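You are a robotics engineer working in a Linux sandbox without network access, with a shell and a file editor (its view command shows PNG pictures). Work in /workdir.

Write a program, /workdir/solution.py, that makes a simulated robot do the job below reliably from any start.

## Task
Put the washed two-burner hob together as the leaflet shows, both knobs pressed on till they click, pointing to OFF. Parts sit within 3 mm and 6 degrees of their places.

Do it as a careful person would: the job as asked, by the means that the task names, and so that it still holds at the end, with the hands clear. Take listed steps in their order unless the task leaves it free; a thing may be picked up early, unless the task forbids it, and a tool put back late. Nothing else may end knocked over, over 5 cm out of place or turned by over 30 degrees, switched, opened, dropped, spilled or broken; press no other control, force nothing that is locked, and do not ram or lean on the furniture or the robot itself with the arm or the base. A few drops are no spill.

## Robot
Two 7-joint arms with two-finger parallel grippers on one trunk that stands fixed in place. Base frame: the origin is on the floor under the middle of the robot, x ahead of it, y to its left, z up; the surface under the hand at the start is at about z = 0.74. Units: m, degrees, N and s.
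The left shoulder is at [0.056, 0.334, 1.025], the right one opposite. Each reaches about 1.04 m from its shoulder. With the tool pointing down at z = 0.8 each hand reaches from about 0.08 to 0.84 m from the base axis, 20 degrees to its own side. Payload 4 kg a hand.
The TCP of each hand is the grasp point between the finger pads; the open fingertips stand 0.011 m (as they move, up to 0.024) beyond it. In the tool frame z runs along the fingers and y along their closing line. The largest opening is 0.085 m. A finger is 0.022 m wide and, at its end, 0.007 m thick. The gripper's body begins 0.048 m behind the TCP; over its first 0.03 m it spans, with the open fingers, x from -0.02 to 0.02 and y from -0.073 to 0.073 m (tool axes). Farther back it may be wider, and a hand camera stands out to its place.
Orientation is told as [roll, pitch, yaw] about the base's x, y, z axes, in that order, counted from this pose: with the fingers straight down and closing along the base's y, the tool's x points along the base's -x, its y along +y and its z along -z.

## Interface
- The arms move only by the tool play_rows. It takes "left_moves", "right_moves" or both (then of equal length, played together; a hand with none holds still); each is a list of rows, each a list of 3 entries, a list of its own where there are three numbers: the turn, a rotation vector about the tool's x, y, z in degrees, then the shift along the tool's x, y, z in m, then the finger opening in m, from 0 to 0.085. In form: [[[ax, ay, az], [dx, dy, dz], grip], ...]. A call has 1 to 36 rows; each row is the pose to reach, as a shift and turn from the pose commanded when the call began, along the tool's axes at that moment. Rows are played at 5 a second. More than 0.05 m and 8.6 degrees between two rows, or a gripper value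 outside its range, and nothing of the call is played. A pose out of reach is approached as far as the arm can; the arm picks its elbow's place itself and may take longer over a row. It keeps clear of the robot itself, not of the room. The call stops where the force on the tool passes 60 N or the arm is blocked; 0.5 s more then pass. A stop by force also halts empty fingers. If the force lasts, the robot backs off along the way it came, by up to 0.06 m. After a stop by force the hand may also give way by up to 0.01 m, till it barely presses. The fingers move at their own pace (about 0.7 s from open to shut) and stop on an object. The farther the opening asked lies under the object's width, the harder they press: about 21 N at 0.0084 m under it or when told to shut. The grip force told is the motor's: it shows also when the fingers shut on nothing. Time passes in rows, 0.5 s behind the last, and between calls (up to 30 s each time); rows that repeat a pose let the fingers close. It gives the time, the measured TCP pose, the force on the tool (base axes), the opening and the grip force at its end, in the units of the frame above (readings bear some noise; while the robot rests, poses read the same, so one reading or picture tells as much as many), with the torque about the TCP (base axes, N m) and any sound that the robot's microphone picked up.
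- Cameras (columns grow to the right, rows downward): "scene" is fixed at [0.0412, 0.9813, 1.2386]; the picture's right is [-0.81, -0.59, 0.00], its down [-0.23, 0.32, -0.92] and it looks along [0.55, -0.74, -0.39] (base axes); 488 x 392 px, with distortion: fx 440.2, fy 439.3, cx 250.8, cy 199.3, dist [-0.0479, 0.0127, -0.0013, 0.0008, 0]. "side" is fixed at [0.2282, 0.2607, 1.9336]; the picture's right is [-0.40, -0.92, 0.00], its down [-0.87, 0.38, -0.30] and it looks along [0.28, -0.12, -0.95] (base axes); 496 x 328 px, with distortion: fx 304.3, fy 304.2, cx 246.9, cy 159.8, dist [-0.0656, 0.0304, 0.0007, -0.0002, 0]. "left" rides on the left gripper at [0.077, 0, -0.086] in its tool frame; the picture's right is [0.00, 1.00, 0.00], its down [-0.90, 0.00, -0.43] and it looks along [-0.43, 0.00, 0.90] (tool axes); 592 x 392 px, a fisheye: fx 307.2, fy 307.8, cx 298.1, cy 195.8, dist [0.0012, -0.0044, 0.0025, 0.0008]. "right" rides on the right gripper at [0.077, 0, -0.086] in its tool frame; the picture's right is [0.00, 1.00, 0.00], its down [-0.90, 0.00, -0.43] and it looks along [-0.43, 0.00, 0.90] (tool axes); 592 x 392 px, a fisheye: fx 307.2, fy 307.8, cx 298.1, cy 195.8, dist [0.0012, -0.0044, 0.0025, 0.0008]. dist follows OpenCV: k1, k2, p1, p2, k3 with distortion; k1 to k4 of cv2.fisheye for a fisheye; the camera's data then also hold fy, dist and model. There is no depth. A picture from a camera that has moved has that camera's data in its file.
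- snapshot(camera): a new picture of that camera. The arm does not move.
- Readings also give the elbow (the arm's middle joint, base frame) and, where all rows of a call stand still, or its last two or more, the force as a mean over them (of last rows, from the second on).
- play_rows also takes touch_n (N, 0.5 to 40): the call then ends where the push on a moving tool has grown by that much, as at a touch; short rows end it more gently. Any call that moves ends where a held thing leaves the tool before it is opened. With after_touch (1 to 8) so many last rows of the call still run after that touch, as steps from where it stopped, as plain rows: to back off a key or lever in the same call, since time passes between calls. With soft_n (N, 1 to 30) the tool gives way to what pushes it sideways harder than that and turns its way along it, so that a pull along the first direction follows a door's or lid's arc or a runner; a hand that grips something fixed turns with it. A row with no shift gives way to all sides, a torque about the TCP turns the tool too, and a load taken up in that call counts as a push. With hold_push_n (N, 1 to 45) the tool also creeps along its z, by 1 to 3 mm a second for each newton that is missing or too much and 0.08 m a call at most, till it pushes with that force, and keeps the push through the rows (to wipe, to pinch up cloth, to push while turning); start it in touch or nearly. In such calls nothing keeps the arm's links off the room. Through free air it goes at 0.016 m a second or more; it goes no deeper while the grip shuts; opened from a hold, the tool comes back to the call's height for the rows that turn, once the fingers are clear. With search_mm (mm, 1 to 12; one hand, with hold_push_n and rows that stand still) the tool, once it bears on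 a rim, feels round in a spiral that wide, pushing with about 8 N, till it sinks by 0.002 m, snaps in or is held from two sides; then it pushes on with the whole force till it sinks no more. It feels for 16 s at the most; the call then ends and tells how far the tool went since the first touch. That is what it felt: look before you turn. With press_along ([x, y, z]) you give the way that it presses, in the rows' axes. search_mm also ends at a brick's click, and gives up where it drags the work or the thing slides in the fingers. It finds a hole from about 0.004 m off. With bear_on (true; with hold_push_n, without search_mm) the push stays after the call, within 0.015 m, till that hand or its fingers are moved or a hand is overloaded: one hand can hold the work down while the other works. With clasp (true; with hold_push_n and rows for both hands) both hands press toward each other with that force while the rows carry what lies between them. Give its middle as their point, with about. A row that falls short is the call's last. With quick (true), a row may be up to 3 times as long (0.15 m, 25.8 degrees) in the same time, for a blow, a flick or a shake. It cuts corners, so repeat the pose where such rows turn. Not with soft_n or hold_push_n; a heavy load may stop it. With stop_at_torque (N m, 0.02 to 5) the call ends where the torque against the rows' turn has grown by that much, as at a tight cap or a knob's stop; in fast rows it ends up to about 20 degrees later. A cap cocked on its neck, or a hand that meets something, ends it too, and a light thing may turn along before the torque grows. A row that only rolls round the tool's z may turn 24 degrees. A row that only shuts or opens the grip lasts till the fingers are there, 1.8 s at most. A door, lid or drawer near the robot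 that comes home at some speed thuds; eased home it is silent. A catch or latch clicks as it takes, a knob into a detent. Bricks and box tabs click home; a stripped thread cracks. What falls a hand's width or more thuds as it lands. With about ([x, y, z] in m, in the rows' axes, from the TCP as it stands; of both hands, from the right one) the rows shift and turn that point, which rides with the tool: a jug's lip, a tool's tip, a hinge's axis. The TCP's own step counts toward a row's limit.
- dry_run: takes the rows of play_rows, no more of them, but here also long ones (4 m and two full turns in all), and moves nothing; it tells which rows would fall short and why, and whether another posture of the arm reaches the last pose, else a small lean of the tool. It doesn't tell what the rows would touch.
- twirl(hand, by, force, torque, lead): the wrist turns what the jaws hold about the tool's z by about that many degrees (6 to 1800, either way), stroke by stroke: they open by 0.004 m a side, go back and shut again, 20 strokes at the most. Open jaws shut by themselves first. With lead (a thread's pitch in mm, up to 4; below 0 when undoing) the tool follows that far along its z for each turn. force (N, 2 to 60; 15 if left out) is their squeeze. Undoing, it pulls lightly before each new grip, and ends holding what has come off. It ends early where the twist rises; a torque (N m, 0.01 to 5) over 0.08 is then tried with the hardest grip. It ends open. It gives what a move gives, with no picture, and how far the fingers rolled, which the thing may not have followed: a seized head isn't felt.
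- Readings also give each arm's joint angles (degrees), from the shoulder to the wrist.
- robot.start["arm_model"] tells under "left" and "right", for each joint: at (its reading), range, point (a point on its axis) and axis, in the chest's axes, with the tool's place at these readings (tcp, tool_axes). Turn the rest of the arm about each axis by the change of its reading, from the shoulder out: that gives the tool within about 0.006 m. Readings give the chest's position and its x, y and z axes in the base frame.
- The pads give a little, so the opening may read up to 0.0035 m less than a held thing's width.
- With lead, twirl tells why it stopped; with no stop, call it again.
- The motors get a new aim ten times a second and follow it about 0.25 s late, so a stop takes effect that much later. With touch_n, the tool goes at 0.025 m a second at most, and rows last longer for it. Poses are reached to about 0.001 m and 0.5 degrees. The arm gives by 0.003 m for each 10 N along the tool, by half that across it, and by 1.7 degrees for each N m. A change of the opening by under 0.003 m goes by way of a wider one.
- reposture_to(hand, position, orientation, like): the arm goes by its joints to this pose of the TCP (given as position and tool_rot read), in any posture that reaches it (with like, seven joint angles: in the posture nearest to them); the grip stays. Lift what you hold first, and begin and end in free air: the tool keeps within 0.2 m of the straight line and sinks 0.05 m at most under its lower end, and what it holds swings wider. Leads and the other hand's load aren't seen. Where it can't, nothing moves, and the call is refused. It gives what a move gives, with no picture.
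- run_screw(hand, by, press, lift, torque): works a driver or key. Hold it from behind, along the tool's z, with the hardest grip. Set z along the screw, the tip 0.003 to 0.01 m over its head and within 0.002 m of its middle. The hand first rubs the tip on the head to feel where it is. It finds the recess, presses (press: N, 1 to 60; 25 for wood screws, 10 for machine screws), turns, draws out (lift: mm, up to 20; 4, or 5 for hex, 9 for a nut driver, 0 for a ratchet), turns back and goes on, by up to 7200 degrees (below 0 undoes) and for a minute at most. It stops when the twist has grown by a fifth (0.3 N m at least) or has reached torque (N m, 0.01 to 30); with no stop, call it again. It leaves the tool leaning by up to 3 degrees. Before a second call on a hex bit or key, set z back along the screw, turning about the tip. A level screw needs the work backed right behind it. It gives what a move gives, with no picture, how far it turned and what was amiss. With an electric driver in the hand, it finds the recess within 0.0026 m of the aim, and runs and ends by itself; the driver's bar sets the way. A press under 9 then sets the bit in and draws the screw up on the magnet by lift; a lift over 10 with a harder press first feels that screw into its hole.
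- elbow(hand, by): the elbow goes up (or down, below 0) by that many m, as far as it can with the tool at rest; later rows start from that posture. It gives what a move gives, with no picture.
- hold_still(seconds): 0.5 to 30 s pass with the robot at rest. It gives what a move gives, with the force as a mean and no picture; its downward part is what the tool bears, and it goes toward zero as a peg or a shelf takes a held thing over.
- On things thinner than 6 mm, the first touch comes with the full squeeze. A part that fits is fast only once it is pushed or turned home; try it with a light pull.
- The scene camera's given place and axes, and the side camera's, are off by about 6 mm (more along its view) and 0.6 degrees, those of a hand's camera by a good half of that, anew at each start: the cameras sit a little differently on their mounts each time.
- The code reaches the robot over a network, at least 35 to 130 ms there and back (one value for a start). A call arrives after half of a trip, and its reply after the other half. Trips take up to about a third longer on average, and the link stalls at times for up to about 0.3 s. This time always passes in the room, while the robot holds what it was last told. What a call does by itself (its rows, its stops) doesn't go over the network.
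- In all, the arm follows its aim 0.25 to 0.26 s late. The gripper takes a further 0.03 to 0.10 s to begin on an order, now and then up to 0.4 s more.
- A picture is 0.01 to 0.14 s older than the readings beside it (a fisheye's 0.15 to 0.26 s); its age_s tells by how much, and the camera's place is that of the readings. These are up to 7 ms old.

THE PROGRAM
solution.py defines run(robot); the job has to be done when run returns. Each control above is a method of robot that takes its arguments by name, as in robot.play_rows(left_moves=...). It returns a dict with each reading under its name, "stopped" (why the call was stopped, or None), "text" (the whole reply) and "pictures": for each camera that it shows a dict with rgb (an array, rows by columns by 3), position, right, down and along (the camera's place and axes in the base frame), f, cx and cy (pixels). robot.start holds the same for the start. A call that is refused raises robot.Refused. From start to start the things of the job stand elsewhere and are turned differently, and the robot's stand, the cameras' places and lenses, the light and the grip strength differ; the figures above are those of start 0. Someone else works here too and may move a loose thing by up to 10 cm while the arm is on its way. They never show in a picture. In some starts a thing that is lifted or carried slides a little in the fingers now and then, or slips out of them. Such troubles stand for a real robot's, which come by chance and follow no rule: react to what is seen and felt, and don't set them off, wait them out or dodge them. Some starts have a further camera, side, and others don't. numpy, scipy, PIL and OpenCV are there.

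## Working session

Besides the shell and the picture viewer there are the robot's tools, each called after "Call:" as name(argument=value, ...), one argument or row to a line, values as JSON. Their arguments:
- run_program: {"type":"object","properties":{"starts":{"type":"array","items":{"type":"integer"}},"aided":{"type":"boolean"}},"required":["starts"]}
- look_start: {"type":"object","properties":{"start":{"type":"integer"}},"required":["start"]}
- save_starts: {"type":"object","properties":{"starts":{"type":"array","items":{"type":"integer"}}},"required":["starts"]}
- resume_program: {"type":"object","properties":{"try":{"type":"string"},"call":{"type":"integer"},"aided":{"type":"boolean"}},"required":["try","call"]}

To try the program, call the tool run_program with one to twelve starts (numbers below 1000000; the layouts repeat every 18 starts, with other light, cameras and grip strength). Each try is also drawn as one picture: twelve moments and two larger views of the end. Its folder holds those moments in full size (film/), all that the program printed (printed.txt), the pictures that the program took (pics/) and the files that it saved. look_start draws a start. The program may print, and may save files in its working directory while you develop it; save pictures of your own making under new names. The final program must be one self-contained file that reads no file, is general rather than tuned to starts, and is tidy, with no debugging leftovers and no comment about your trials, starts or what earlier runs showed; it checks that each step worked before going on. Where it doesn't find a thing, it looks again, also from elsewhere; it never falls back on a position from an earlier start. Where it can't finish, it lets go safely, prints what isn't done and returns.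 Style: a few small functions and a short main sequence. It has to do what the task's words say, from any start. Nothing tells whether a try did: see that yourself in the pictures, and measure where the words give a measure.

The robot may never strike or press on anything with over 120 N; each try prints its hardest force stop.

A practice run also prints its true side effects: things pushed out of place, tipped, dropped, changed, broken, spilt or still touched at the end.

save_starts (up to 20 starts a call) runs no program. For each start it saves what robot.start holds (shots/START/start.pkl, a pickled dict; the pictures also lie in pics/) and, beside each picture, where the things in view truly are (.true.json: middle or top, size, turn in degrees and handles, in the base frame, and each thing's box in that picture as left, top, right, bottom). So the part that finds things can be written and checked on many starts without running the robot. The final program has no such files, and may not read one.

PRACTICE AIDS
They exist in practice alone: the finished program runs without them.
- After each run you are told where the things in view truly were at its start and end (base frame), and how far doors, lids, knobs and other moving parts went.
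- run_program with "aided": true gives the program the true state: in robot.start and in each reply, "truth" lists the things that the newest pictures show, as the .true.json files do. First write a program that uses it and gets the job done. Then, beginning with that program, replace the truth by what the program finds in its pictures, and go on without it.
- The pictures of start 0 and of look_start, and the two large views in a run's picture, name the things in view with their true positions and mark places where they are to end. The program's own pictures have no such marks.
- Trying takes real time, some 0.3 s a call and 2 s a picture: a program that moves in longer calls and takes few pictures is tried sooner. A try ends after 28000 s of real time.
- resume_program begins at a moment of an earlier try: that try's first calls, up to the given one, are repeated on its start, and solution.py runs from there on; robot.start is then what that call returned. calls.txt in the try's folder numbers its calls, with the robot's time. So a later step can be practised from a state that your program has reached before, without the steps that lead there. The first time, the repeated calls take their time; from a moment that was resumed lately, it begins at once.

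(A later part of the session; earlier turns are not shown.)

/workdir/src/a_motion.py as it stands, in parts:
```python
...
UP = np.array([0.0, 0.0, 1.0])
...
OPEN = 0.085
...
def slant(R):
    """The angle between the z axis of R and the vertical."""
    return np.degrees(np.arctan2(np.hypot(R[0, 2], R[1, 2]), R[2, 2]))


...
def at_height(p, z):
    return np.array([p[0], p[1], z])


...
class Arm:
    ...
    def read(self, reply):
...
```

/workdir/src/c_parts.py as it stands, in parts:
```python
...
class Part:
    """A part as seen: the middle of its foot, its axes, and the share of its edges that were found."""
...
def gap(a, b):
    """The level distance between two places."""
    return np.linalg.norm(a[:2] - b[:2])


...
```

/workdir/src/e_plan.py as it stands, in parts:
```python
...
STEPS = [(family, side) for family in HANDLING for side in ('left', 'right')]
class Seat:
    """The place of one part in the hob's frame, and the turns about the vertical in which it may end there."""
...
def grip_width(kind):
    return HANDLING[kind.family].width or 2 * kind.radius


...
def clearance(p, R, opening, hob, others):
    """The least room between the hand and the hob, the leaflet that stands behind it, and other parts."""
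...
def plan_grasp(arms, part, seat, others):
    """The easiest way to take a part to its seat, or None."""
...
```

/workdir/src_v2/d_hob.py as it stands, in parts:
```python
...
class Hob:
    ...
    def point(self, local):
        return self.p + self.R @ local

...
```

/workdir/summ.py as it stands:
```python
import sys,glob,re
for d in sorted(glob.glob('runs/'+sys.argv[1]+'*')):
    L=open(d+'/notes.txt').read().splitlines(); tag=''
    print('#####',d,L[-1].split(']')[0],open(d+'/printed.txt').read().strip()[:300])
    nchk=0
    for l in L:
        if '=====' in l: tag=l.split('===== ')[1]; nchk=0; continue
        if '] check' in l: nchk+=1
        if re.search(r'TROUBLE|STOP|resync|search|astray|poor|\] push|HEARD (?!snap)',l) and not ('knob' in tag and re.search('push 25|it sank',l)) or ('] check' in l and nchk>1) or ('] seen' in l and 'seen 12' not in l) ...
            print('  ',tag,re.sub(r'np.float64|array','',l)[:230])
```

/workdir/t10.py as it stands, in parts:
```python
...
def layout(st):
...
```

```bash
cd /workdir && cat > t16.py <<'EOF'
exec(open('t10.py').read().split("if __name__")[0])
for st in range(18):
    arms,parts=layout(st); out=[]; done=[]
    for step in STEPS:
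        seat=Seat(arms[0].hob,*step)
        c=[p for p in parts if p.kind is seat.kind]
        if not c: continue
        part=max(c,key=lambda p:seat.side*p.p[1]); parts.remove(part)
        g=plan_grasp(arms,part,seat,parts); hob=arms[0].hob
        spin=g.final@part.R.T; t=hob.point(seat.p); there,axes=t+spin@(g.p-part.p),spin@g.R
        oth=[q for q in done if gap(q.p,t)>0.02]
        cs=clearance(there+0.012*UP,axes,grip_width(part.kind)+0.012,hob,oth)
        cu=clearance(at_height(there,max(there[2]+0.06,hob.p[2]+0.08)),axes,OPEN,hob,oth)
        cl=clearance(g.p,g.R,g.opening,hob,parts)
        if min(cs,cu)<0.012 or cl<0.008: out.append(f'{seat.name} l{slant(-g.R):.0f} pick {cl*1000:.0f} seat {cs*1000:.0f} up {cu*1000:.0f}')
        done.append(Part(part.kind,t,g.final,1))
    print(st,' | '.join(out))
EOF
python t16.py
```

```text
0 left big cup l0 pick 78 seat 9 up 69 | right small cup l8 pick 38 seat 6 up 68 | left dish l0 pick 161 seat 8 up 69 | right dish l0 pick 73 seat 8 up 69
1 left big cup l8 pick 24 seat 8 up 68 | right small cup l0 pick 21 seat 7 up 69 | left dish l0 pick 69 seat 8 up 69 | right dish l0 pick 93 seat 8 up 69
2 left big cup l0 pick 21 seat 9 up 69 | right small cup l0 pick 39 seat 7 up 69 | left dish l0 pick 63 seat 8 up 69 | right dish l0 pick 92 seat 8 up 69
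3 left big cup l0 pick 30 seat 9 up 69 | right small cup l8 pick 23 seat 6 up 68 | left dish l0 pick 99 seat 8 up 69 | right dish l0 pick 121 seat 8 up 69
4 left big cup l0 pick 19 seat 9 up 69 | right small cup l8 pick 43 seat 6 up 68 | left dish l0 pick 17 seat 8 up 69 | right dish l0 pick 46 seat 8 up 69
5 left big cup l0 pick 17 seat 9 up 69 | right small cup l8 pick 63 seat 6 up 68 | left dish l0 pick 111 seat 8 up 69 | right dish l0 pick 74 seat 8 up 69
6 left big cup l0 pick 34 seat 9 up 69 | right small cup l0 pick 17 seat 7 up 69 | left dish l0 pick 152 seat 8 up 69 | right dish l0 pick 83 seat 8 up 69
7 left big cup l0 pick 23 seat 9 up 69 | right small cup l8 pick 20 seat 6 up 68 | left dish l0 pick 84 seat 8 up 69 | right dish l0 pick 91 seat 8 up 69
8 left big cup l0 pick 36 seat 9 up 69 | right small cup l8 pick 17 seat 6 up 68 | left dish l0 pick 111 seat 8 up 69 | right dish l0 pick 76 seat 8 up 69
9 left big cup l0 pick 26 seat 9 up 69 | right small cup l0 pick 29 seat 7 up 69 | left dish l0 pick 125 seat 8 up 69 | right dish l0 pick 83 seat 8 up 69
10 left big cup l0 pick 27 seat 9 up 69 | right small cup l8 pick 37 seat 6 up 68 | left dish l0 pick 77 seat 8 up 69 | right dish l0 pick 90 seat 8 up 69
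11 left big cup l8 pick 28 seat 8 up 68 | right small cup l0 pick 30 seat 7 up 69 | left dish l0 pick 78 seat 8 up 69 | right dish l0 pick 103 seat 8 up 69
12 left big cup l0 pick 18 seat 9 up 69 | right small cup l0 pick 19 seat 7 up 69 | left dish l0 pick 70 seat 8 up 69 | right dish l0 pick 82 seat 8 up 69
13 left big cup l8 pick 17 seat 8 up 68 | right small cup l0 pick 20 seat 7 up 69 | left dish l0 pick 64 seat 8 up 69 | right dish l0 pick 94 seat 8 up 69
14 left big cup l0 pick 27 seat 9 up 69 | right small cup l0 pick 24 seat 7 up 69 | left dish l0 pick 35 seat 8 up 69 | right dish l0 pick 89 seat 8 up 69
15 left big cup l8 pick 30 seat 8 up 68 | right small cup l0 pick 21 seat 7 up 69 | left dish l0 pick 81 seat 8 up 69 | right dish l0 pick 188 seat 8 up 69
16 left big cup l0 pick 36 seat 9 up 69 | right small cup l0 pick 18 seat 7 up 69 | left dish l0 pick 97 seat 8 up 69 | right dish l0 pick 110 seat 8 up 69
17 left big cup l0 pick 35 seat 9 up 69 | right small cup l0 pick 23 seat 7 up 69 | left dish l0 pick 16 seat 8 up 69 | right dish l0 pick 128 seat 8 up 69
```

Call:
run_program(
  starts=[1,5,6,7,8,9,10,12,13,14,16,17],
  aided=true,
)

```text
start 1: the program ran to its end; ended at 788 s after 525 calls; force stops 0; side effects: none; picture: runs/022_start1/film.png
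truly, at the start (base frame, m): big burner cup middle [0.436, 0.263, 0.758], turned 152.0 degrees; spill dish middle [0.615, 0.354, 0.746], turned -69.0 degrees; big flame crown middle [0.463, -0.13, 0.748], turned -110.0 degrees; big burner disc middle [0.464, 0.374, 0.747], turned -11.0 degrees; pot rest middle [0.835, 0.395, 0.763], turned -104.0 degrees; small burner cup middle [0.46, -0.267, 0.758], turned -69.0 degrees; spill dish middle [0.601, -0.417, 0.746], turned -94.0 degrees; small flame crown middle [0.44, 0.171, 0.748], turned -27.0 degrees; small burner disc middle [0.473, -0.345, 0.747], turned 7.0 degrees; pot rest middle [0.838, -0.486, 0.763], turned -16.0 degrees; control knob middle [0.491, 0.059, 0.751], turned 93.0 degrees; control knob middle [0.463, -0.033, 0.751], turned -140.0 degrees; two-burner hob middle [0.671, -0.027, 0.779], turned -90.0 degrees
truly, at the end (base frame, m): big burner cup middle [0.691, 0.108, 0.794], turned 139.0 degrees; spill dish middle [0.692, 0.107, 0.802], turned -93.0 degrees; big flame crown middle [0.691, 0.108, 0.815], turned -81.0 degrees; big burner disc middle [0.691, 0.108, 0.826], turned -41.0 degrees; pot rest middle [0.692, 0.106, 0.824], turned -89.0 degrees; small burner cup middle [0.692, -0.162, 0.794], turned -69.0 degrees; spill dish middle [0.692, -0.162, 0.802], turned -73.0 degrees; small flame crown middle [0.692, -0.162, 0.815], turned -71.0 degrees; small burner disc middle [0.691, -0.162, 0.826], turned 21.0 degrees; pot rest middle [0.692, -0.161, 0.824], turned 0.0 degrees; control knob middle [0.557, 0.023, 0.819], turned -90.0 degrees; control knob middle [0.557, -0.077, 0.819], turned -90.0 degrees

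start 5: the program ran to its end; ended at 862 s after 577 calls; force stops 0; side effects: none; picture: runs/022_start5/film.png
truly, at the start (base frame, m): big burner cup middle [0.406, 0.264, 0.758], turned -92.0 degrees; spill dish middle [0.57, 0.586, 0.746], turned -71.0 degrees; big flame crown middle [0.414, 0.013, 0.748], turned -99.0 degrees; big burner disc middle [0.496, 0.422, 0.747], turned -92.0 degrees; pot rest middle [0.821, 0.501, 0.763], turned -108.0 degrees; small burner cup middle [0.388, -0.127, 0.758], turned -162.0 degrees; spill dish middle [0.521, -0.234, 0.746], turned -90.0 degrees; small flame crown middle [0.38, 0.488, 0.748], turned 123.0 degrees; small burner disc middle [0.392, -0.293, 0.747], turned -67.0 degrees; pot rest middle [0.781, -0.277, 0.763], turned -30.0 degrees; control knob middle [0.42, 0.187, 0.751], turned 26.0 degrees; control knob middle [0.424, 0.089, 0.751], turned -173.0 degrees; two-burner hob middle [0.621, 0.123, 0.779], turned -90.0 degrees
truly, at the end (base frame, m): big burner cup middle [0.641, 0.257, 0.794], turned -25.0 degrees; spill dish middle [0.641, 0.258, 0.802], turned -109.0 degrees; big flame crown middle [0.641, 0.257, 0.815], turned -70.0 degrees; big burner disc middle [0.641, 0.257, 0.826], turned -108.0 degrees; pot rest middle [0.64, 0.256, 0.824], turned -90.0 degrees; small burner cup middle [0.641, -0.012, 0.794], turned -157.0 degrees; spill dish middle [0.641, -0.012, 0.802], turned -64.0 degrees; small flame crown middle [0.641, -0.012, 0.815], turned 64.0 degrees; small burner disc middle [0.642, -0.013, 0.826], turned -52.0 degrees; pot rest middle [0.64, -0.013, 0.824], turned 0.0 degrees; control knob middle [0.507, 0.173, 0.819], turned -91.0 degrees; control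 knob middle [0.507, 0.073, 0.819], turned -91.0 degrees

start 6: the program ran to its end; ended at 746 s after 493 calls; force stops 0; side effects: none; picture: runs/022_start6/film.png
truly, at the start (base frame, m): big burner cup middle [0.349, 0.272, 0.758], turned -95.0 degrees; spill dish middle [0.445, 0.492, 0.746], turned 66.0 degrees; big flame crown middle [0.372, -0.036, 0.748], turned 168.0 degrees; big burner disc middle [0.707, 0.386, 0.747], turned 8.0 degrees; pot rest middle [0.663, 0.53, 0.763], turned -13.0 degrees; small burner cup middle [0.361, -0.118, 0.758], turned 85.0 degrees; spill dish middle [0.525, -0.376, 0.746], turned -76.0 degrees; small flame crown middle [0.329, 0.173, 0.748], turned -29.0 degrees; small burner disc middle [0.374, -0.241, 0.747], turned 26.0 degrees; pot rest middle [0.734, -0.373, 0.763], turned 19.0 degrees; control knob middle [0.361, 0.101, 0.751], turned -20.0 degrees; control knob middle [0.377, 0.044, 0.751], turned -94.0 degrees; two-burner hob middle [0.571, 0.073, 0.779], turned -90.0 degrees
truly, at the end (base frame, m): big burner cup middle [0.591, 0.208, 0.794], turned -95.0 degrees; spill dish middle [0.591, 0.208, 0.802], turned 32.0 degrees; big flame crown middle [0.592, 0.208, 0.815], turned -162.0 degrees; big burner disc middle [0.591, 0.208, 0.826], turned -7.0 degrees; pot rest middle [0.59, 0.207, 0.824], turned 0.0 degrees; small burner cup middle [0.591, -0.062, 0.794], turned 70.0 degrees; spill dish middle [0.591, -0.062, 0.802], turned -41.0 degrees; small flame crown middle [0.591, -0.063, 0.815], turned -59.0 degrees; small burner disc middle [0.59, -0.063, 0.826], turned 41.0 degrees; pot rest middle [0.591, -0.063, 0.824], turned 90.0 degrees; control knob middle [0.457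, 0.123, 0.819], turned -91.0 degrees; control knob middle [0.457, 0.023, 0.819], turned -90.0 degrees

start 7: the program ran to its end; ended at 741 s after 475 calls; force stops 0; side effects: none; picture: runs/022_start7/film.png
truly, at the start (base frame, m): big burner cup middle [0.474, 0.277, 0.758], turned -95.0 degrees; spill dish middle [0.605, 0.465, 0.746], turned -140.0 degrees; big flame crown middle [0.446, -0.092, 0.748], turned -94.0 degrees; big burner disc middle [0.43, 0.439, 0.747], turned -86.0 degrees; pot rest middle [0.917, 0.448, 0.763], turned 62.0 degrees; small burner cup middle [0.445, -0.18, 0.758], turned 162.0 degrees; spill dish middle [0.624, -0.296, 0.746], turned 86.0 degrees; small flame crown middle [0.473, 0.163, 0.748], turned 56.0 degrees; small burner disc middle [0.437, -0.328, 0.747], turned -177.0 degrees; pot rest middle [0.876, -0.29, 0.763], turned 169.0 degrees; control knob middle [0.483, 0.048, 0.751], turned -179.0 degrees; control knob middle [0.42, 0.059, 0.751], turned 14.0 degrees; two-burner hob middle [0.671, 0.073, 0.779], turned -90.0 degrees
truly, at the end (base frame, m): big burner cup middle [0.691, 0.208, 0.794], turned -95.0 degrees; spill dish middle [0.691, 0.208, 0.802], turned -169.0 degrees; big flame crown middle [0.691, 0.208, 0.815], turned -63.0 degrees; big burner disc middle [0.691, 0.207, 0.826], turned -116.0 degrees; pot rest middle [0.691, 0.207, 0.824], turned 0.0 degrees; small burner cup middle [0.691, -0.062, 0.794], turned 161.0 degrees; spill dish middle [0.692, -0.062, 0.802], turned 101.0 degrees; small flame crown middle [0.691, -0.062, 0.815], turned 25.0 degrees; small burner disc middle [0.691, -0.063, 0.826], turned -147.0 degrees; pot rest middle [0.692, -0.061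, 0.824], turned 180.0 degrees; control knob middle [0.557, 0.023, 0.819], turned -90.0 degrees; control knob middle [0.557, 0.123, 0.819], turned -90.0 degrees

start 8: the program ran to its end; ended at 779 s after 498 calls; force stops 0; side effects: none; picture: runs/022_start8/film.png
truly, at the start (base frame, m): big burner cup middle [0.466, 0.245, 0.758], turned -71.0 degrees; spill dish middle [0.653, 0.417, 0.746], turned -61.0 degrees; big flame crown middle [0.463, -0.141, 0.748], turned -7.0 degrees; big burner disc middle [0.441, 0.384, 0.747], turned -114.0 degrees; pot rest middle [0.888, 0.433, 0.763], turned -78.0 degrees; small burner cup middle [0.475, -0.224, 0.758], turned 67.0 degrees; spill dish middle [0.612, -0.362, 0.746], turned -80.0 degrees; small flame crown middle [0.448, 0.133, 0.748], turned 12.0 degrees; small burner disc middle [0.464, -0.358, 0.747], turned -152.0 degrees; pot rest middle [0.819, -0.366, 0.763], turned 79.0 degrees; control knob middle [0.484, 0.065, 0.751], turned -84.0 degrees; control knob middle [0.45, 0.001, 0.751], turned 26.0 degrees; two-burner hob middle [0.671, 0.023, 0.779], turned -90.0 degrees
truly, at the end (base frame, m): big burner cup middle [0.691, 0.158, 0.794], turned -71.0 degrees; spill dish middle [0.691, 0.157, 0.802], turned -78.0 degrees; big flame crown middle [0.691, 0.157, 0.815], turned 24.0 degrees; big burner disc middle [0.691, 0.157, 0.826], turned -142.0 degrees; pot rest middle [0.69, 0.158, 0.824], turned -90.0 degrees; small burner cup middle [0.691, -0.112, 0.794], turned 67.0 degrees; spill dish middle [0.692, -0.112, 0.802], turned -46.0 degrees; small flame crown middle [0.692, -0.112, 0.815], turned -21.0 degrees; small burner disc middle [0.692, -0.112, 0.826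], turned -122.0 degrees; pot rest middle [0.691, -0.112, 0.824], turned 90.0 degrees; control knob middle [0.557, 0.073, 0.819], turned -90.0 degrees; control knob middle [0.557, -0.027, 0.819], turned -90.0 degrees

start 9: the program ran to its end; ended at 767 s after 521 calls; force stops 0; side effects: none; picture: runs/022_start9/film.png
truly, at the start (base frame, m): big burner cup middle [0.398, 0.183, 0.758], turned 119.0 degrees; spill dish middle [0.538, 0.405, 0.746], turned 2.0 degrees; big flame crown middle [0.401, -0.14, 0.748], turned 144.0 degrees; big burner disc middle [0.406, 0.282, 0.747], turned -92.0 degrees; pot rest middle [0.81, 0.413, 0.763], turned 55.0 degrees; small burner cup middle [0.413, -0.252, 0.758], turned 130.0 degrees; spill dish middle [0.549, -0.38, 0.746], turned -89.0 degrees; small flame crown middle [0.418, 0.092, 0.748], turned -94.0 degrees; small burner disc middle [0.419, -0.342, 0.747], turned -122.0 degrees; pot rest middle [0.739, -0.492, 0.763], turned -175.0 degrees; control knob middle [0.435, 0.009, 0.751], turned -18.0 degrees; control knob middle [0.424, -0.06, 0.751], turned 159.0 degrees; two-burner hob middle [0.621, -0.027, 0.779], turned -90.0 degrees
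truly, at the end (base frame, m): big burner cup middle [0.641, 0.107, 0.794], turned 119.0 degrees; spill dish middle [0.641, 0.109, 0.802], turned -17.0 degrees; big flame crown middle [0.641, 0.108, 0.815], turned 175.0 degrees; big burner disc middle [0.641, 0.108, 0.826], turned -106.0 degrees; pot rest middle [0.641, 0.108, 0.824], turned 0.0 degrees; small burner cup middle [0.641, -0.162, 0.794], turned 130.0 degrees; spill dish middle [0.641, -0.162, 0.802], turned -64.0 degrees; small flame crown middle [0.641, -0.162, 0.815], turned -123.0 degrees; small burner disc middle [0.642, -0.162, 0.826], turned -108.0 degrees; pot rest middle [0.641, -0.162, 0.824], turned 180.0 degrees; control knob middle [0.507, 0.023, 0.819], turned -89.0 degrees; control knob middle [0.507, -0.077, 0.819], turned -89.0 degrees

start 10: the program ran to its end; ended at 768 s after 492 calls; force stops 0; side effects: none; picture: runs/022_start10/film.png
truly, at the start (base frame, m): big burner cup middle [0.458, 0.257, 0.758], turned 67.0 degrees; spill dish middle [0.609, 0.408, 0.746], turned -94.0 degrees; big flame crown middle [0.458, -0.084, 0.748], turned -72.0 degrees; big burner disc middle [0.453, 0.389, 0.747], turned -65.0 degrees; pot rest middle [0.817, 0.45, 0.763], turned 112.0 degrees; small burner cup middle [0.472, -0.192, 0.758], turned 164.0 degrees; spill dish middle [0.592, -0.345, 0.746], turned -80.0 degrees; small flame crown middle [0.467, 0.162, 0.748], turned -20.0 degrees; small burner disc middle [0.429, -0.298, 0.747], turned -108.0 degrees; pot rest middle [0.801, -0.403, 0.763], turned -146.0 degrees; control knob middle [0.455, 0.076, 0.751], turned -75.0 degrees; control knob middle [0.429, 0.009, 0.751], turned 42.0 degrees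; two-burner hob middle [0.671, 0.022, 0.779], turned -90.0 degrees
truly, at the end (base frame, m): big burner cup middle [0.691, 0.158, 0.794], turned 67.0 degrees; spill dish middle [0.691, 0.159, 0.802], turned -123.0 degrees; big flame crown middle [0.692, 0.158, 0.815], turned -42.0 degrees; big burner disc middle [0.692, 0.157, 0.826], turned -95.0 degrees; pot rest middle [0.691, 0.158, 0.824], turned 90.0 degrees; small burner cup middle [0.691, -0.113, 0.794], turned 163.0 degrees; spill dish middle [0.691, -0.114, 0.802], turned -56.0 degrees; small flame crown middle [0.692, -0.113, 0.815], turned -50.0 degrees; small burner disc middle [0.693, -0.113, 0.826], turned -92.0 degrees; pot rest middle [0.692, -0.114, 0.824], turned -90.0 degrees; control knob middle [0.557, 0.072, 0.819], turned -90.0 degrees; control knob middle [0.557, -0.028, 0.819], turned -90.0 degrees

start 12: the program ran to its end; ended at 799 s after 556 calls; force stops 0; side effects: none; picture: runs/022_start12/film.png
truly, at the start (base frame, m): big burner cup middle [0.427, 0.233, 0.758], turned -92.0 degrees; spill dish middle [0.521, 0.494, 0.746], turned 21.0 degrees; big flame crown middle [0.401, -0.102, 0.748], turned -88.0 degrees; big burner disc middle [0.464, 0.329, 0.747], turned 62.0 degrees; pot rest middle [0.744, 0.399, 0.763], turned -111.0 degrees; small burner cup middle [0.386, -0.186, 0.758], turned 10.0 degrees; spill dish middle [0.547, -0.358, 0.746], turned -125.0 degrees; small flame crown middle [0.392, 0.153, 0.748], turned -170.0 degrees; small burner disc middle [0.396, -0.326, 0.747], turned 92.0 degrees; pot rest middle [0.801, -0.358, 0.763], turned 51.0 degrees; control knob middle [0.403, 0.049, 0.751], turned -89.0 degrees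; control knob middle [0.393, -0.018, 0.751], turned 53.0 degrees; two-burner hob middle [0.621, 0.022, 0.779], turned -90.0 degrees
truly, at the end (base frame, m): big burner cup middle [0.641, 0.158, 0.794], turned -92.0 degrees; spill dish middle [0.642, 0.156, 0.802], turned -18.0 degrees; big flame crown middle [0.641, 0.158, 0.815], turned -58.0 degrees; big burner disc middle [0.641, 0.158, 0.826], turned 51.0 degrees; pot rest middle [0.641, 0.157, 0.824], turned -90.0 degrees; small burner cup middle [0.641, -0.113, 0.794], turned 11.0 degrees; spill dish middle [0.641, -0.113, 0.802], turned -109.0 degrees; small flame crown middle [0.641, -0.112, 0.815], turned 160.0 degrees; small burner disc middle [0.64, -0.112, 0.826], turned 107.0 degrees; pot rest middle [0.641, -0.111, 0.824], turned 90.0 degrees; control knob middle [0.507, 0.072, 0.819], turned -90.0 degrees; control knob middle [0.507, -0.028, 0.819], turned -90.0 degrees

start 13: the program ran to its end; ended at 928 s after 631 calls; force stops 0; side effects: none; picture: runs/022_start13/film.png
truly, at the start (base frame, m): big burner cup middle [0.419, 0.383, 0.758], turned 105.0 degrees; spill dish middle [0.496, 0.664, 0.746], turned 79.0 degrees; big flame crown middle [0.418, 0.047, 0.748], turned -85.0 degrees; big burner disc middle [0.388, 0.521, 0.747], turned -12.0 degrees; pot rest middle [0.725, 0.56, 0.763], turned 9.0 degrees; small burner cup middle [0.407, -0.099, 0.758], turned -6.0 degrees; spill dish middle [0.638, -0.198, 0.746], turned -76.0 degrees; small flame crown middle [0.425, 0.303, 0.748], turned 3.0 degrees; small burner disc middle [0.445, -0.213, 0.747], turned -156.0 degrees; pot rest middle [0.854, -0.24, 0.763], turned 150.0 degrees; control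 knob middle [0.415, 0.202, 0.751], turned -85.0 degrees; control knob middle [0.399, 0.119, 0.751], turned -84.0 degrees; two-burner hob middle [0.621, 0.173, 0.779], turned -90.0 degrees
truly, at the end (base frame, m): big burner cup middle [0.64, 0.308, 0.794], turned 85.0 degrees; spill dish middle [0.64, 0.307, 0.802], turned 48.0 degrees; big flame crown middle [0.64, 0.308, 0.815], turned -55.0 degrees; big burner disc middle [0.641, 0.308, 0.826], turned -42.0 degrees; pot rest middle [0.641, 0.307, 0.824], turned 0.0 degrees; small burner cup middle [0.641, 0.038, 0.794], turned 23.0 degrees; spill dish middle [0.641, 0.038, 0.802], turned -57.0 degrees; small flame crown middle [0.641, 0.037, 0.815], turned -15.0 degrees; small burner disc middle [0.641, 0.038, 0.826], turned -126.0 degrees; pot rest middle [0.641, 0.039, 0.824], turned -180.0 degrees; control knob middle [0.507, 0.223, 0.819], turned -90.0 degrees; control knob middle [0.507, 0.123, 0.819], turned -90.0 degrees

start 14: the program ran to its end; ended at 738 s after 489 calls; force stops 0; side effects: none; picture: runs/022_start14/film.png
truly, at the start (base frame, m): big burner cup middle [0.416, 0.233, 0.758], turned -78.0 degrees; spill dish middle [0.644, 0.414, 0.746], turned 169.0 degrees; big flame crown middle [0.397, -0.096, 0.748], turned -66.0 degrees; big burner disc middle [0.391, 0.403, 0.747], turned -75.0 degrees; pot rest middle [0.895, 0.413, 0.763], turned -11.0 degrees; small burner cup middle [0.54, -0.286, 0.758], turned 155.0 degrees; spill dish middle [0.553, -0.423, 0.746], turned 175.0 degrees; small flame crown middle [0.413, 0.139, 0.748], turned -100.0 degrees; small burner disc middle [0.407, -0.367, 0.747], turned 125.0 degrees; pot rest middle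 [0.788, -0.444, 0.763], turned 24.0 degrees; control knob middle [0.437, 0.026, 0.751], turned -91.0 degrees; control knob middle [0.363, -0.01, 0.751], turned 131.0 degrees; two-burner hob middle [0.621, 0.023, 0.779], turned -90.0 degrees
truly, at the end (base frame, m): big burner cup middle [0.642, 0.158, 0.794], turned -78.0 degrees; spill dish middle [0.641, 0.157, 0.802], turned 132.0 degrees; big flame crown middle [0.642, 0.158, 0.815], turned -36.0 degrees; big burner disc middle [0.642, 0.158, 0.826], turned -105.0 degrees; pot rest middle [0.641, 0.157, 0.824], turned -1.0 degrees; small burner cup middle [0.641, -0.112, 0.794], turned 170.0 degrees; spill dish middle [0.642, -0.112, 0.802], turned -145.0 degrees; small flame crown middle [0.641, -0.112, 0.815], turned -131.0 degrees; small burner disc middle [0.641, -0.112, 0.826], turned 156.0 degrees; pot rest middle [0.642, -0.113, 0.824], turned 90.0 degrees; control knob middle [0.507, 0.073, 0.819], turned -90.0 degrees; control knob middle [0.507, -0.027, 0.819], turned -91.0 degrees

start 16: the program ran to its end; ended at 739 s after 475 calls; force stops 0; side effects: none; picture: runs/022_start16/film.png
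truly, at the start (base frame, m): big burner cup middle [0.349, 0.303, 0.758], turned -83.0 degrees; spill dish middle [0.534, 0.474, 0.746], turned -73.0 degrees; big flame crown middle [0.373, -0.007, 0.748], turned -90.0 degrees; big burner disc middle [0.339, 0.419, 0.747], turned 137.0 degrees; pot rest middle [0.784, 0.486, 0.763], turned -17.0 degrees; small burner cup middle [0.35, -0.185, 0.758], turned -71.0 degrees; spill dish middle [0.515, -0.376, 0.746], turned -139.0 degrees; small flame crown middle [0.343, 0.193, 0.748], turned 50.0 degrees; small burner disc middle [0.346, -0.266, 0.747], turned 65.0 degrees; pot rest middle [0.811, -0.323, 0.763], turned 98.0 degrees; control knob middle [0.36, 0.096, 0.751], turned 15.0 degrees; control knob middle [0.372, -0.115, 0.751], turned 66.0 degrees; two-burner hob middle [0.571, 0.072, 0.779], turned -90.0 degrees
truly, at the end (base frame, m): big burner cup middle [0.592, 0.207, 0.794], turned -83.0 degrees; spill dish middle [0.592, 0.208, 0.802], turned -101.0 degrees; big flame crown middle [0.592, 0.208, 0.815], turned -59.0 degrees; big burner disc middle [0.593, 0.207, 0.826], turned 108.0 degrees; pot rest middle [0.591, 0.208, 0.824], turned 0.0 degrees; small burner cup middle [0.591, -0.063, 0.794], turned -72.0 degrees; spill dish middle [0.591, -0.063, 0.802], turned -109.0 degrees; small flame crown middle [0.592, -0.062, 0.815], turned 20.0 degrees; small burner disc middle [0.592, -0.063, 0.826], turned 80.0 degrees; pot rest middle [0.59, -0.063, 0.824], turned 90.0 degrees; control knob middle [0.457, 0.122, 0.819], turned -90.0 degrees; control knob middle [0.457, 0.022, 0.819], turned -90.0 degrees

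start 17: the program ran to its end; ended at 814 s after 530 calls; force stops 0; side effects: none; picture: runs/022_start17/film.png
truly, at the start (base frame, m): big burner cup middle [0.397, 0.312, 0.758], turned -95.0 degrees; spill dish middle [0.592, 0.453, 0.746], turned 22.0 degrees; big flame crown middle [0.416, -0.028, 0.748], turned -111.0 degrees; big burner disc middle [0.422, 0.41, 0.747], turned -28.0 degrees; pot rest middle [0.813, 0.479, 0.763], turned -146.0 degrees; small burner cup middle [0.391, -0.115, 0.758], turned -87.0 degrees; spill dish middle [0.519, -0.405, 0.746], turned 17.0 degrees; small flame crown middle [0.417, 0.192, 0.748], turned -156.0 degrees; small burner disc middle [0.45, -0.265, 0.747], turned -90.0 degrees; pot rest middle [0.811, -0.313, 0.763], turned 5.0 degrees; control knob middle [0.395, 0.11, 0.751], turned 84.0 degrees; control knob middle [0.434, 0.051, 0.751], turned -66.0 degrees; two-burner hob middle [0.621, 0.072, 0.779], turned -90.0 degrees
truly, at the end (base frame, m): big burner cup middle [0.642, 0.207, 0.794], turned -110.0 degrees; spill dish middle [0.641, 0.208, 0.802], turned -11.0 degrees; big flame crown middle [0.641, 0.207, 0.815], turned -81.0 degrees; big burner disc middle [0.642, 0.207, 0.826], turned -58.0 degrees; pot rest middle [0.641, 0.208, 0.824], turned -180.0 degrees; small burner cup middle [0.641, -0.063, 0.794], turned -102.0 degrees; spill dish middle [0.641, -0.063, 0.802], turned 56.0 degrees; small flame crown middle [0.641, -0.062, 0.815], turned 173.0 degrees; small burner disc middle [0.641, -0.062, 0.826], turned -75.0 degrees; pot rest middle [0.641, -0.063, 0.824], turned 0.0 degrees; control knob middle [0.507, 0.122, 0.819], turned -90.0 degrees; control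 knob middle [0.507, 0.022, 0.819], turned -90.0 degrees
```

```bash
cd /workdir && python summ.py 022 | cut -c1-220; ls runs/022_start1
```

```text
##### runs/022_start1 [782s #89 
   right dish [300s #35] STOP stopped in row 8 (right hand): the held thing left the tool; the commanded pose is now the measured one
   right dish [300s #35] resync right [-1.494  0.767 -0.718] [ -0.3   0.3 -13.7]
   right dish [300s #35] TROUBLE the right arm did not get to [ 0.643 -0.212  0.89 ]: stopped in row 8 (right hand): the held thing left the tool; the commanded pose is now the measured one [ 0.599 -0.294  0.89 ]
   right dish [309s #36] search [ 0.658 -0.258  0.805] 20 [([ 0.59204985, -0.36960826,  0.73971961])] [([0.692, 0.107], [0.796, 0.809], -93.0, 0), ([0.592, -0.369], [0.74, 0.753], -89.0, 0)]
   inspect right small disc [755s #84] check [0.313 0.219 0.211] [ 0.251 -0.132  0.   ] 0.75 [([0.691, -0.162], [0.819, 0.833], 21.0, 0)]
##### runs/022_start10 [762s #85 
   inspect left big disc [753s #83] check [ 0.574 -0.363  0.364] [ 0.139  0.018 -0.   ] 0.861 [([0.692, 0.157], [0.819, 0.833], -95.0, 0)]
##### runs/022_start12 [794s #97 
   left dish [235s #29] STOP stopped in row 4 (left hand): the held thing left the tool; the commanded pose is now the measured one
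   left dish [235s #29] resync left [ 0.208  0.096 -0.165] [ 0.2  0.1 26.1]
   left dish [235s #29] TROUBLE the left arm did not get to [0.594 0.207 0.889]: stopped in row 4 (left hand): the held thing left the tool; the commanded pose is now the measured one [0.472 0.471 0.889]
   left dish [243s #30] search [0.536 0.447 0.738] 20 [([0.44313837, 0.50909289, 0.73886557]), ([ 0.54643548, -0.35718481,  0.74055427])] [([0.443, 0.51], [0.74, 0.753], 34.0, 0), ([0.547, -0.358], [0.74, 0.753], -125.0,
   right rest [592s #71] in hand poor 0.59
   right rest [611s #73] check [ 1.8 -1.8 -0.6] [ 0.018 -0.151 -1.194] 0.793 [([0.643, -0.114], [0.801, 0.847], 89.0, 0)]
   right rest [619s #74] check [ 1.8 -1.8 -0.4] [ 0.151 -0.001 -1.115] 0.722 [([0.643, -0.114], [0.801, 0.847], 89.0, 0)]
   right rest [619s #74] astray [(([ 0.64198051, -0.11239423,  0.80849476]), 0, (0.5922619047619048)), (([ 0.64287427, -0.11390897,  0.80256109]), 0, (0.6815476190476191))] [([0.641, 0.157], [0.801, 0.847], -90.0, 0), ([
   right rest [655s #79] check [-0.012  0.712 -0.817] [-0.249  0.169 -0.077] 0.762 [([0.641, -0.111], [0.801, 0.847], 90.0, 0)]
   inspect right small disc [759s #91] check [-0.715  0.557  0.2  ] [ 0.448 -0.341 -0.   ] 0.833 [([0.64, -0.112], [0.819, 0.833], 107.0, 0)]
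   inspect left big disc [785s #95] check [0.242 0.222 0.339] [ 0.075 -0.227 -0.   ] 0.861 [([0.641, 0.158], [0.819, 0.833], 51.0, 0)]
##### runs/022_start13 [923s #105 
   left big cup [142s #18] TROUBLE the big cup is no longer where it was [0.418 0.383 0.808]
   left big cup [154s #19] search [0.418 0.383 0.739] 20 [([0.4119157 , 0.44578638, 0.73866101])] [([0.413, 0.446], [0.74, 0.777], 99.0, 0)]
   left big cup [198s #23] STOP stopped in row 5 (left hand): it sank and bears again, or is held from two sides; the commanded pose is now the measured one
   left big cup [198s #23] push [-0.924  0.122  1.091] [0.3 0.4 0.8] stopped in row 5 (left hand): it sank and bears again, or is held from two sides; the commanded pose is now the measured one
   right dish [346s #38] STOP stopped in row 1 (right hand): the held thing left the tool; the commanded pose is now the measured one
   right dish [346s #38] resync right [-1.463  0.081  0.677] [  0.1  -0.1 -11.9]
   right dish [346s #38] TROUBLE the right arm did not get to [ 0.605 -0.022  0.892]: stopped in row 1 (right hand): the held thing left the tool; the commanded pose is now the measured one [ 0.591 -0.246  0.892]
   right dish [355s #39] search [ 0.638 -0.194  0.739] 20 [([ 0.62078115, -0.21659861,  0.7405928 ])] [([0.64, 0.307], [0.796, 0.809], 48.0, 0), ([0.621, -0.218], [0.74, 0.753], -76.0, 0)]
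   right dish [404s #42] STOP stopped in row 8 (right hand): the held thing left the tool; the commanded pose is now the measured one
   right dish [404s #42] resync right [ 1.034 -0.172  0.78 ] [-0.   0.3 -7. ]
   right dish [404s #42] TROUBLE the right arm did not get to [ 0.64  -0.031  0.892]: stopped in row 8 (right hand): the held thing left the tool; the commanded pose is now the measured one [ 0.623 -0.139  0.892]
   right dish [412s #43] search [ 0.632 -0.07   0.805] 20 [([ 0.6082554 , -0.22392458,  0.7406388 ])] [([0.64, 0.307], [0.796, 0.809], 48.0, 0), ([0.608, -0.225], [0.74, 0.753], -74.0, 0)]
   left big disc [606s #65] check [-0.244 -0.358 -0.133] [-1.2  4.3  0. ] 0.872 [([0.639, 0.307], [0.819, 0.833], -42.0, 0)]
   left big disc [614s #66] check [-1.3 -0.7  1.5] [-2.   5.6  0. ] 0.83 [([0.639, 0.307], [0.819, 0.833], -42.0, 0)]
   left big disc [614s #66] astray [(([0.63992238, 0.31041236, 0.83263882]), 24, (0.9555555555555556))] [([0.639, 0.307], [0.819, 0.833], -42.0, 0)]
   left big disc [649s #71] check [0.065 0.714 0.888] [0.053 0.614 0.   ] 0.922 [([0.641, 0.308], [0.819, 0.833], -42.0, 0)]
   right small disc [694s #77] check [ 0.285 -0.062  0.609] [ 0.37 -0.16 -0.  ] 0.91 [([0.641, 0.038], [0.819, 0.833], -126.0, 0)]
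   inspect right small disc [895s #100] check [ 0.829 -0.037 -0.525] [ 0.425 -0.593  0.   ] 0.868 [([0.641, 0.038], [0.819, 0.833], -126.0, 0)]
##### runs/022_start14 [732s #86 
   inspect right small disc [698s #80] check [ 0.225  0.429 -0.514] [ 0.713 -1.212  0.   ] 0.806 [([0.641, -0.112], [0.819, 0.833], 156.0, 0)]
   inspect left big disc [724s #84] check [0.852 0.277 0.465] [ 0.177 -0.001  0.   ] 0.811 [([0.642, 0.158], [0.819, 0.833], -105.0, 0)]
##### runs/022_start16 [734s #85 
   left big cup [158s #20] STOP stopped in row 5 (left hand): it sank and bears again, or is held from two sides; the commanded pose is now the measured one
   left big cup [158s #20] push [0.749 0.01  0.092] [-1.4  0.2  0.5] stopped in row 5 (left hand): it sank and bears again, or is held from two sides; the commanded pose is now the measured one
   inspect right small disc [706s #80] check [ 1.118  0.207 -0.409] [ 1.181 -0.592  0.   ] 0.785 [([0.592, -0.063], [0.819, 0.833], 80.0, 0)]
##### runs/022_start17 [808s #90 
   left big crown [369s #42] in hand poor 0.598
   left big crown [369s #42] TROUBLE the big crown hangs askew in the fingers [0.641 0.208 0.849]
   left big crown [396s #43] search [ 0.415 -0.026  0.739] 20 [([ 0.4152369 , -0.0272398 ,  0.74085165])] [([0.415, -0.027], [0.74, 0.757], -111.0, 0)]
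   inspect right small disc [780s #85] check [-0.174  0.594 -0.347] [ 0.654 -0.668  0.   ] 0.771 [([0.641, -0.062], [0.819, 0.833], -75.0, 0)]
##### runs/022_start5 [856s #104 
   left big cup [180s #26] STOP stopped in row 7 (left hand): the held thing left the tool; the commanded pose is now the measured one
   left big cup [180s #26] resync left [ 0.1 -1.6  0. ] [ 0.047 -0.078 -0.05 ]
   left big cup [180s #26] TROUBLE the left arm did not get to [0.405 0.265 0.902]: stopped in row 7 (left hand): the held thing left the tool; the commanded pose is now the measured one [0.405 0.263 0.901]
   left big cup [194s #27] search [0.406 0.263 0.739] 20 [([0.4263123 , 0.22599464, 0.73955786])] [([0.428, 0.225], [0.74, 0.777], -41.0, 0)]
   right small cup [256s #34] TROUBLE the small cup is no longer where it was [ 0.39  -0.126  0.811]
   right small cup [263s #35] search [ 0.388 -0.127  0.739] 20 [([ 0.40769202, -0.19290958,  0.74099284])] [([0.407, -0.193], [0.74, 0.777], -158.0, 0)]
   left dish [337s #43] STOP stopped in row 5 (left hand): the held thing left the tool; the commanded pose is now the measured one
   left dish [337s #43] resync left [ 1.32 -0.78  0.  ] [-0.101 -0.311 -0.111]
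   left dish [337s #43] TROUBLE the left arm did not get to [0.498 0.58  0.889]: stopped in row 5 (left hand): the held thing left the tool; the commanded pose is now the measured one [0.5   0.579 0.892]
   left dish [346s #44] search [0.568 0.586 0.739] 20 [([0.55978009, 0.587479  , 0.73931035]), ([ 0.52220757, -0.23417711,  0.74069055])] [([0.56, 0.587], [0.74, 0.753], -73.0, 0), ([0.521, -0.234], [0.74, 0.753], -90.0,
   right small crown [543s #67] check [ 0.93   0.151 -0.058] [ 0.072  0.424 -0.   ] 0.696 [([0.642, -0.012], [0.807, 0.824], 63.0, 0)]
   inspect left big disc [848s #102] check [ 0.225 -0.254 -0.089] [-0.106 -0.666 -0.   ] 0.839 [([0.641, 0.257], [0.819, 0.833], -108.0, 0)]
##### runs/022_start6 [741s #85 
   left dish [258s #29] in hand poor 0.556
   inspect right small disc [715s #80] check [-0.346 -0.428 -0.057] [-0.103 -0.291  0.   ] 0.806 [([0.59, -0.063], [0.819, 0.833], 41.0, 0)]
##### runs/022_start7 [735s #86 
   right small cup [226s #25] STOP stopped in row 5 (right hand): it sank and bears again, or is held from two sides; the commanded pose is now the measured one
   right small cup [226s #25] push [0.191 0.297 1.008] [-1.2 -0.8 -1.1] stopped in row 5 (right hand): it sank and bears again, or is held from two sides; the commanded pose is now the measured one
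   left big crown [361s #42] in hand poor 0.588
   inspect right small disc [701s #80] check [-0.39  -0.268  0.015] [ 0.719 -0.45  -0.   ] 0.812 [([0.691, -0.063], [0.819, 0.833], -147.0, 0)]
   inspect left big disc [726s #84] check [ 0.653 -0.304  0.051] [ 0.319 -0.247  0.   ] 0.872 [([0.691, 0.207], [0.819, 0.833], -116.0, 0)]
##### runs/022_start8 [774s #87 
   right dish [310s #35] in hand poor 0.388
   inspect right small disc [729s #80] check [ 1.8  0.1 -0.6] [ 5.5  1.  -0. ] 0.806 [([0.692, -0.112], [0.819, 0.833], -122.0, 0)]
   inspect right small disc [738s #81] check [ 1.315  0.091 -0.051] [-0.542 -0.303 -0.   ] 0.861 [([0.692, -0.112], [0.819, 0.833], -122.0, 0)]
   inspect left big disc [765s #85] check [-0.18  -0.835  0.042] [ 0.191 -0.575  0.   ] 0.872 [([0.691, 0.157], [0.819, 0.833], -142.0, 0)]
##### runs/022_start9 [762s #92 
   left dish [228s #28] TROUBLE the dish is no longer where it was [0.471 0.421 0.789]
   left dish [236s #29] search [0.538 0.404 0.739] 20 [([0.44355364, 0.42505912, 0.73987753]), ([ 0.54905011, -0.38008347,  0.73993854])] [([0.444, 0.427], [0.74, 0.753], 5.0, 0), ([0.549, -0.38], [0.74, 0.753], -89.0, 0
   left dish [278s #33] in hand poor 0.405
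   right rest [593s #68] HEARD thud
   right rest [593s #68] STOP stopped in row 10 (right hand): the held thing left the tool; the commanded pose is now the measured one
   right rest [593s #68] resync right [0.3   0.085 0.639] [ 0.  -0.1  2. ]
   right rest [593s #68] TROUBLE the right arm did not get to [ 0.6   -0.123  0.919]: stopped in row 10 (right hand): the held thing left the tool; the commanded pose is now the measured one [ 0.639 -0.257  0.92 ]
   right rest [603s #69] search [ 0.681 -0.294  0.739] 20 [([ 0.71078484, -0.39707336,  0.73918986])] [([0.641, 0.108], [0.801, 0.847], 0.0, 0), ([0.711, -0.397], [0.74, 0.786], -177.0, 0)]
   inspect right small disc [727s #86] check [ 0.928  0.236 -0.466] [ 0.422 -0.567  0.   ] 0.771 [([0.642, -0.162], [0.819, 0.833], -108.0, 0)]
   inspect left big disc [753s #90] check [0.276 0.352 0.041] [ 0.011 -0.779 -0.   ] 0.872 [([0.641, 0.108], [0.819, 0.833], -106.0, 0)]
calls.txt
err.pkl
film
film.png
log.pkl
notes.txt
pics
printed.txt
solution.py
```

```bash
cd /workdir && for d in runs/022_start* runs/019_start*; do awk -v d=${d#runs/} '/=====/{on=($0~/dish/); if(on) printf "\n%s %s: ", d, $4} on&&/\] (grip|rim)/{printf "%s%s%s ", substr($3,1,1), $4, ($3=="grip"?"/"$5:"")} on&&/in hand \[/{printf "| h%s ", $NF} on&&/TROUBLE/{printf "XXX "} on&&/poor/{printf "poor "}' $d/notes.txt; done; echo; awk '/===== right dish/,/===== left big crown/' runs/022_start1/notes.txt | head -12 | cut -c1-200; awk '/===== left dish/,/===== right dish/' runs/022_start12/notes.txt | head -12| cut -c1-200
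```

```text
022_start1 left: g16.4/44.0 r16.4 r17.4 r15.1 | h15.1 | h15.1 | h15.1 
022_start1 right: g16.9/43.5 r16.9 r17.5 r15.2 | h15.2 XXX g16.1/43.3 r16.1 r17.1 r15.5 r17.3 r17.3 r16.8 r14.7 | h14.7 | h14.7 | h14.7 
022_start10 left: g14.7/23.6 r14.7 | h14.7 | h14.7 | h14.7 
022_start10 right: g17.5/23.8 r17.5 r17.2 r15.7 r16.0 r15.6 r17.3 r16.8 r15.2 | h14.8 | h14.8 | h14.8 
022_start12 left: g14.8/27.9 r14.8 | h14.8 XXX g16.8/28.1 r16.8 r15.0 | h14.7 | h14.7 | h14.7 
022_start12 right: g17.2/28.0 r17.2 r17.5 r15.7 r16.2 r14.8 | h14.8 | h14.8 | h14.8 
022_start13 left: g17.1/43.2 r17.1 r15.7 r17.2 r15.0 | h15.0 | h15.0 | h15.0 
022_start13 right: g16.1/43.1 r16.1 r15.5 r17.2 r16.7 r17.2 r15.0 | h15.0 XXX g16.4/42.6 r16.4 r17.3 r15.6 r17.3 r17.1 r16.7 r14.8 | h14.8 XXX g15.6/42.6 r15.6 r16.6 r15.8 r17.2 r17.3 r16.2 r14.8 | h14.8 | h14.8 | h14.8 
022_start14 left: g17.2/39.8 r17.2 r14.9 | h14.9 | h14.9 | h14.9 
022_start14 right: g17.2/40.1 r17.2 r16.7 r16.2 r15.4 | h15.4 | h15.4 | h15.4 
022_start16 left: g15.4/39.4 r15.4 | h15.4 | h14.6 | h14.6 
022_start16 right: g15.2/38.5 r15.2 | h15.2 | h15.2 | h15.2 
022_start17 left: g16.1/24.7 r16.1 r15.8 r17.3 r16.9 r17.4 r14.7 | h14.7 | h14.7 | h14.7 
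022_start17 right: g17.0/25.1 r17.0 r16.8 r15.7 r15.0 | h15.0 | h15.0 | h15.0 
022_start5 left: g17.1/37.7 r17.1 r15.1 | h15.1 XXX g16.7/37.2 r16.7 r14.6 | h14.6 | h14.6 | h14.6 
022_start5 right: g17.7/37.8 r17.7 r17.0 r16.4 r14.9 | h14.9 | h14.9 | h14.9 
022_start6 left: g16.0/42.0 r16.0 r15.5 r17.3 r17.0 r17.2 r15.0 poor | h15.0 | h15.0 | h15.0 
022_start6 right: g16.0/41.6 r16.0 r17.1 r15.4 | h15.4 | h15.4 | h15.4 
022_start7 left: g14.8/32.0 r14.8 | h14.8 | h14.8 | h14.8 
022_start7 right: g14.6/31.5 r14.6 | h14.6 | h14.6 | h14.6 
022_start8 left: g17.1/38.4 r17.1 r16.4 r16.8 r14.9 | h14.9 | h14.9 | h14.9 
022_start8 right: g17.5/39.2 r17.5 r16.7 r15.4 poor | h15.1 | h15.1 | h15.1 
022_start9 left: XXX g17.3/41.7 r17.3 r15.6 r17.3 r15.1 | h15.1 poor | h15.0 | h15.0 
022_start9 right: g15.8/41.0 r15.8 r15.1 | h15.1 | h15.1 | h15.1 
019_start0 left: g15.0/21.5 r15.0 poor | h15.0 | h15.0 | h15.0 
019_start0 right: g17.0/20.7 r17.0 r15.9 r16.7 r14.9 | h14.9 | h14.9 | h14.9 
019_start15 left: g15.0/27.3 r15.0 XXX g17.4/28.0 r17.4 r15.2 | h15.2 | h15.2 | h15.2 
019_start15 right: g16.1/28.5 r16.1 r15.0 | h15.0 | h15.0 | h15.0 
019_start3 left: g16.1/43.3 r16.1 r17.2 r14.8 | h14.8 | h14.8 | h14.8 
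019_start3 right: g16.6/42.5 r16.6 r15.5 r17.1 r16.9 r17.1 r14.4 | h14.4 poor | h14.4 | h14.4 
019_start4 left: g17.7/26.7 r17.7 r16.3 r16.7 r15.1 | h15.1 | h15.1 | h15.1 
019_start4 right: g16.9/27.7 r16.9 r15.1 | h14.5 | h14.5 | h14.5 
[264s #32] ===== right dish
[276s #33] look right [ 0.602 -0.418  0.74 ] [('dish', 0.78, 0), ('small disc', 0.77, 147)]
[283s #34] near [-0.101  0.263  0.306] 0.814
[286s #34] down False [-0.629  0.917 -0.638] lean 0.021 twist 63.203 cost 0.363
[287s #34] grip 16.9 43.5
[287s #34] rim 16.9
[290s #34] rim 17.5
[294s #34] rim 15.2
[296s #35] in hand [ 1.417 -0.134  0.467] [ 0.297 -0.362  0.001] 0.801 w 15.2
[300s #35] STOP stopped in row 8 (right hand): the held thing left the tool; the commanded pose is now the measured one
[300s #35] resync right [-1.494  0.767 -0.718] [ -0.3   0.3 -13.7]
[300s #35] TROUBLE the right arm did not get to [ 0.643 -0.212  0.89 ]: stopped in row 8 (right hand): the held thing left the tool; the commanded pose is now the measured one [ 0.599 -0.294  0.89 ]
[209s #26] ===== left dish
[218s #27] look left [0.521 0.493 0.739] [('dish', 0.75, 1)]
[227s #28] near [-0.236  0.233 -0.143] 0.787
[229s #28] down False [ 0.245 -0.314 -0.139] lean 0.028 twist 50.905 cost 0.383
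[230s #28] grip 14.8 27.9
[230s #28] rim 14.8
[233s #29] in hand [2.6 1.1 0.6] [-0.187 -0.125 -0.   ] 0.75 w 14.8
[235s #29] STOP stopped in row 4 (left hand): the held thing left the tool; the commanded pose is now the measured one
[235s #29] resync left [ 0.208  0.096 -0.165] [ 0.2  0.1 26.1]
[235s #29] TROUBLE the left arm did not get to [0.594 0.207 0.889]: stopped in row 4 (left hand): the held thing left the tool; the commanded pose is now the measured one [0.472 0.471 0.889]
[243s #30] search [0.536 0.447 0.738] 20 [array([0.44313837, 0.50909289, 0.73886557]), array([ 0.54643548, -0.35718481,  0.74055427])] [([0.443, 0.51], [0.74, 0.753], 34.0, 0), ([0.547, -0.358], [0.74
[252s #31] look left [0.443 0.509 0.739] [('dish', 0.74, 0)]
```

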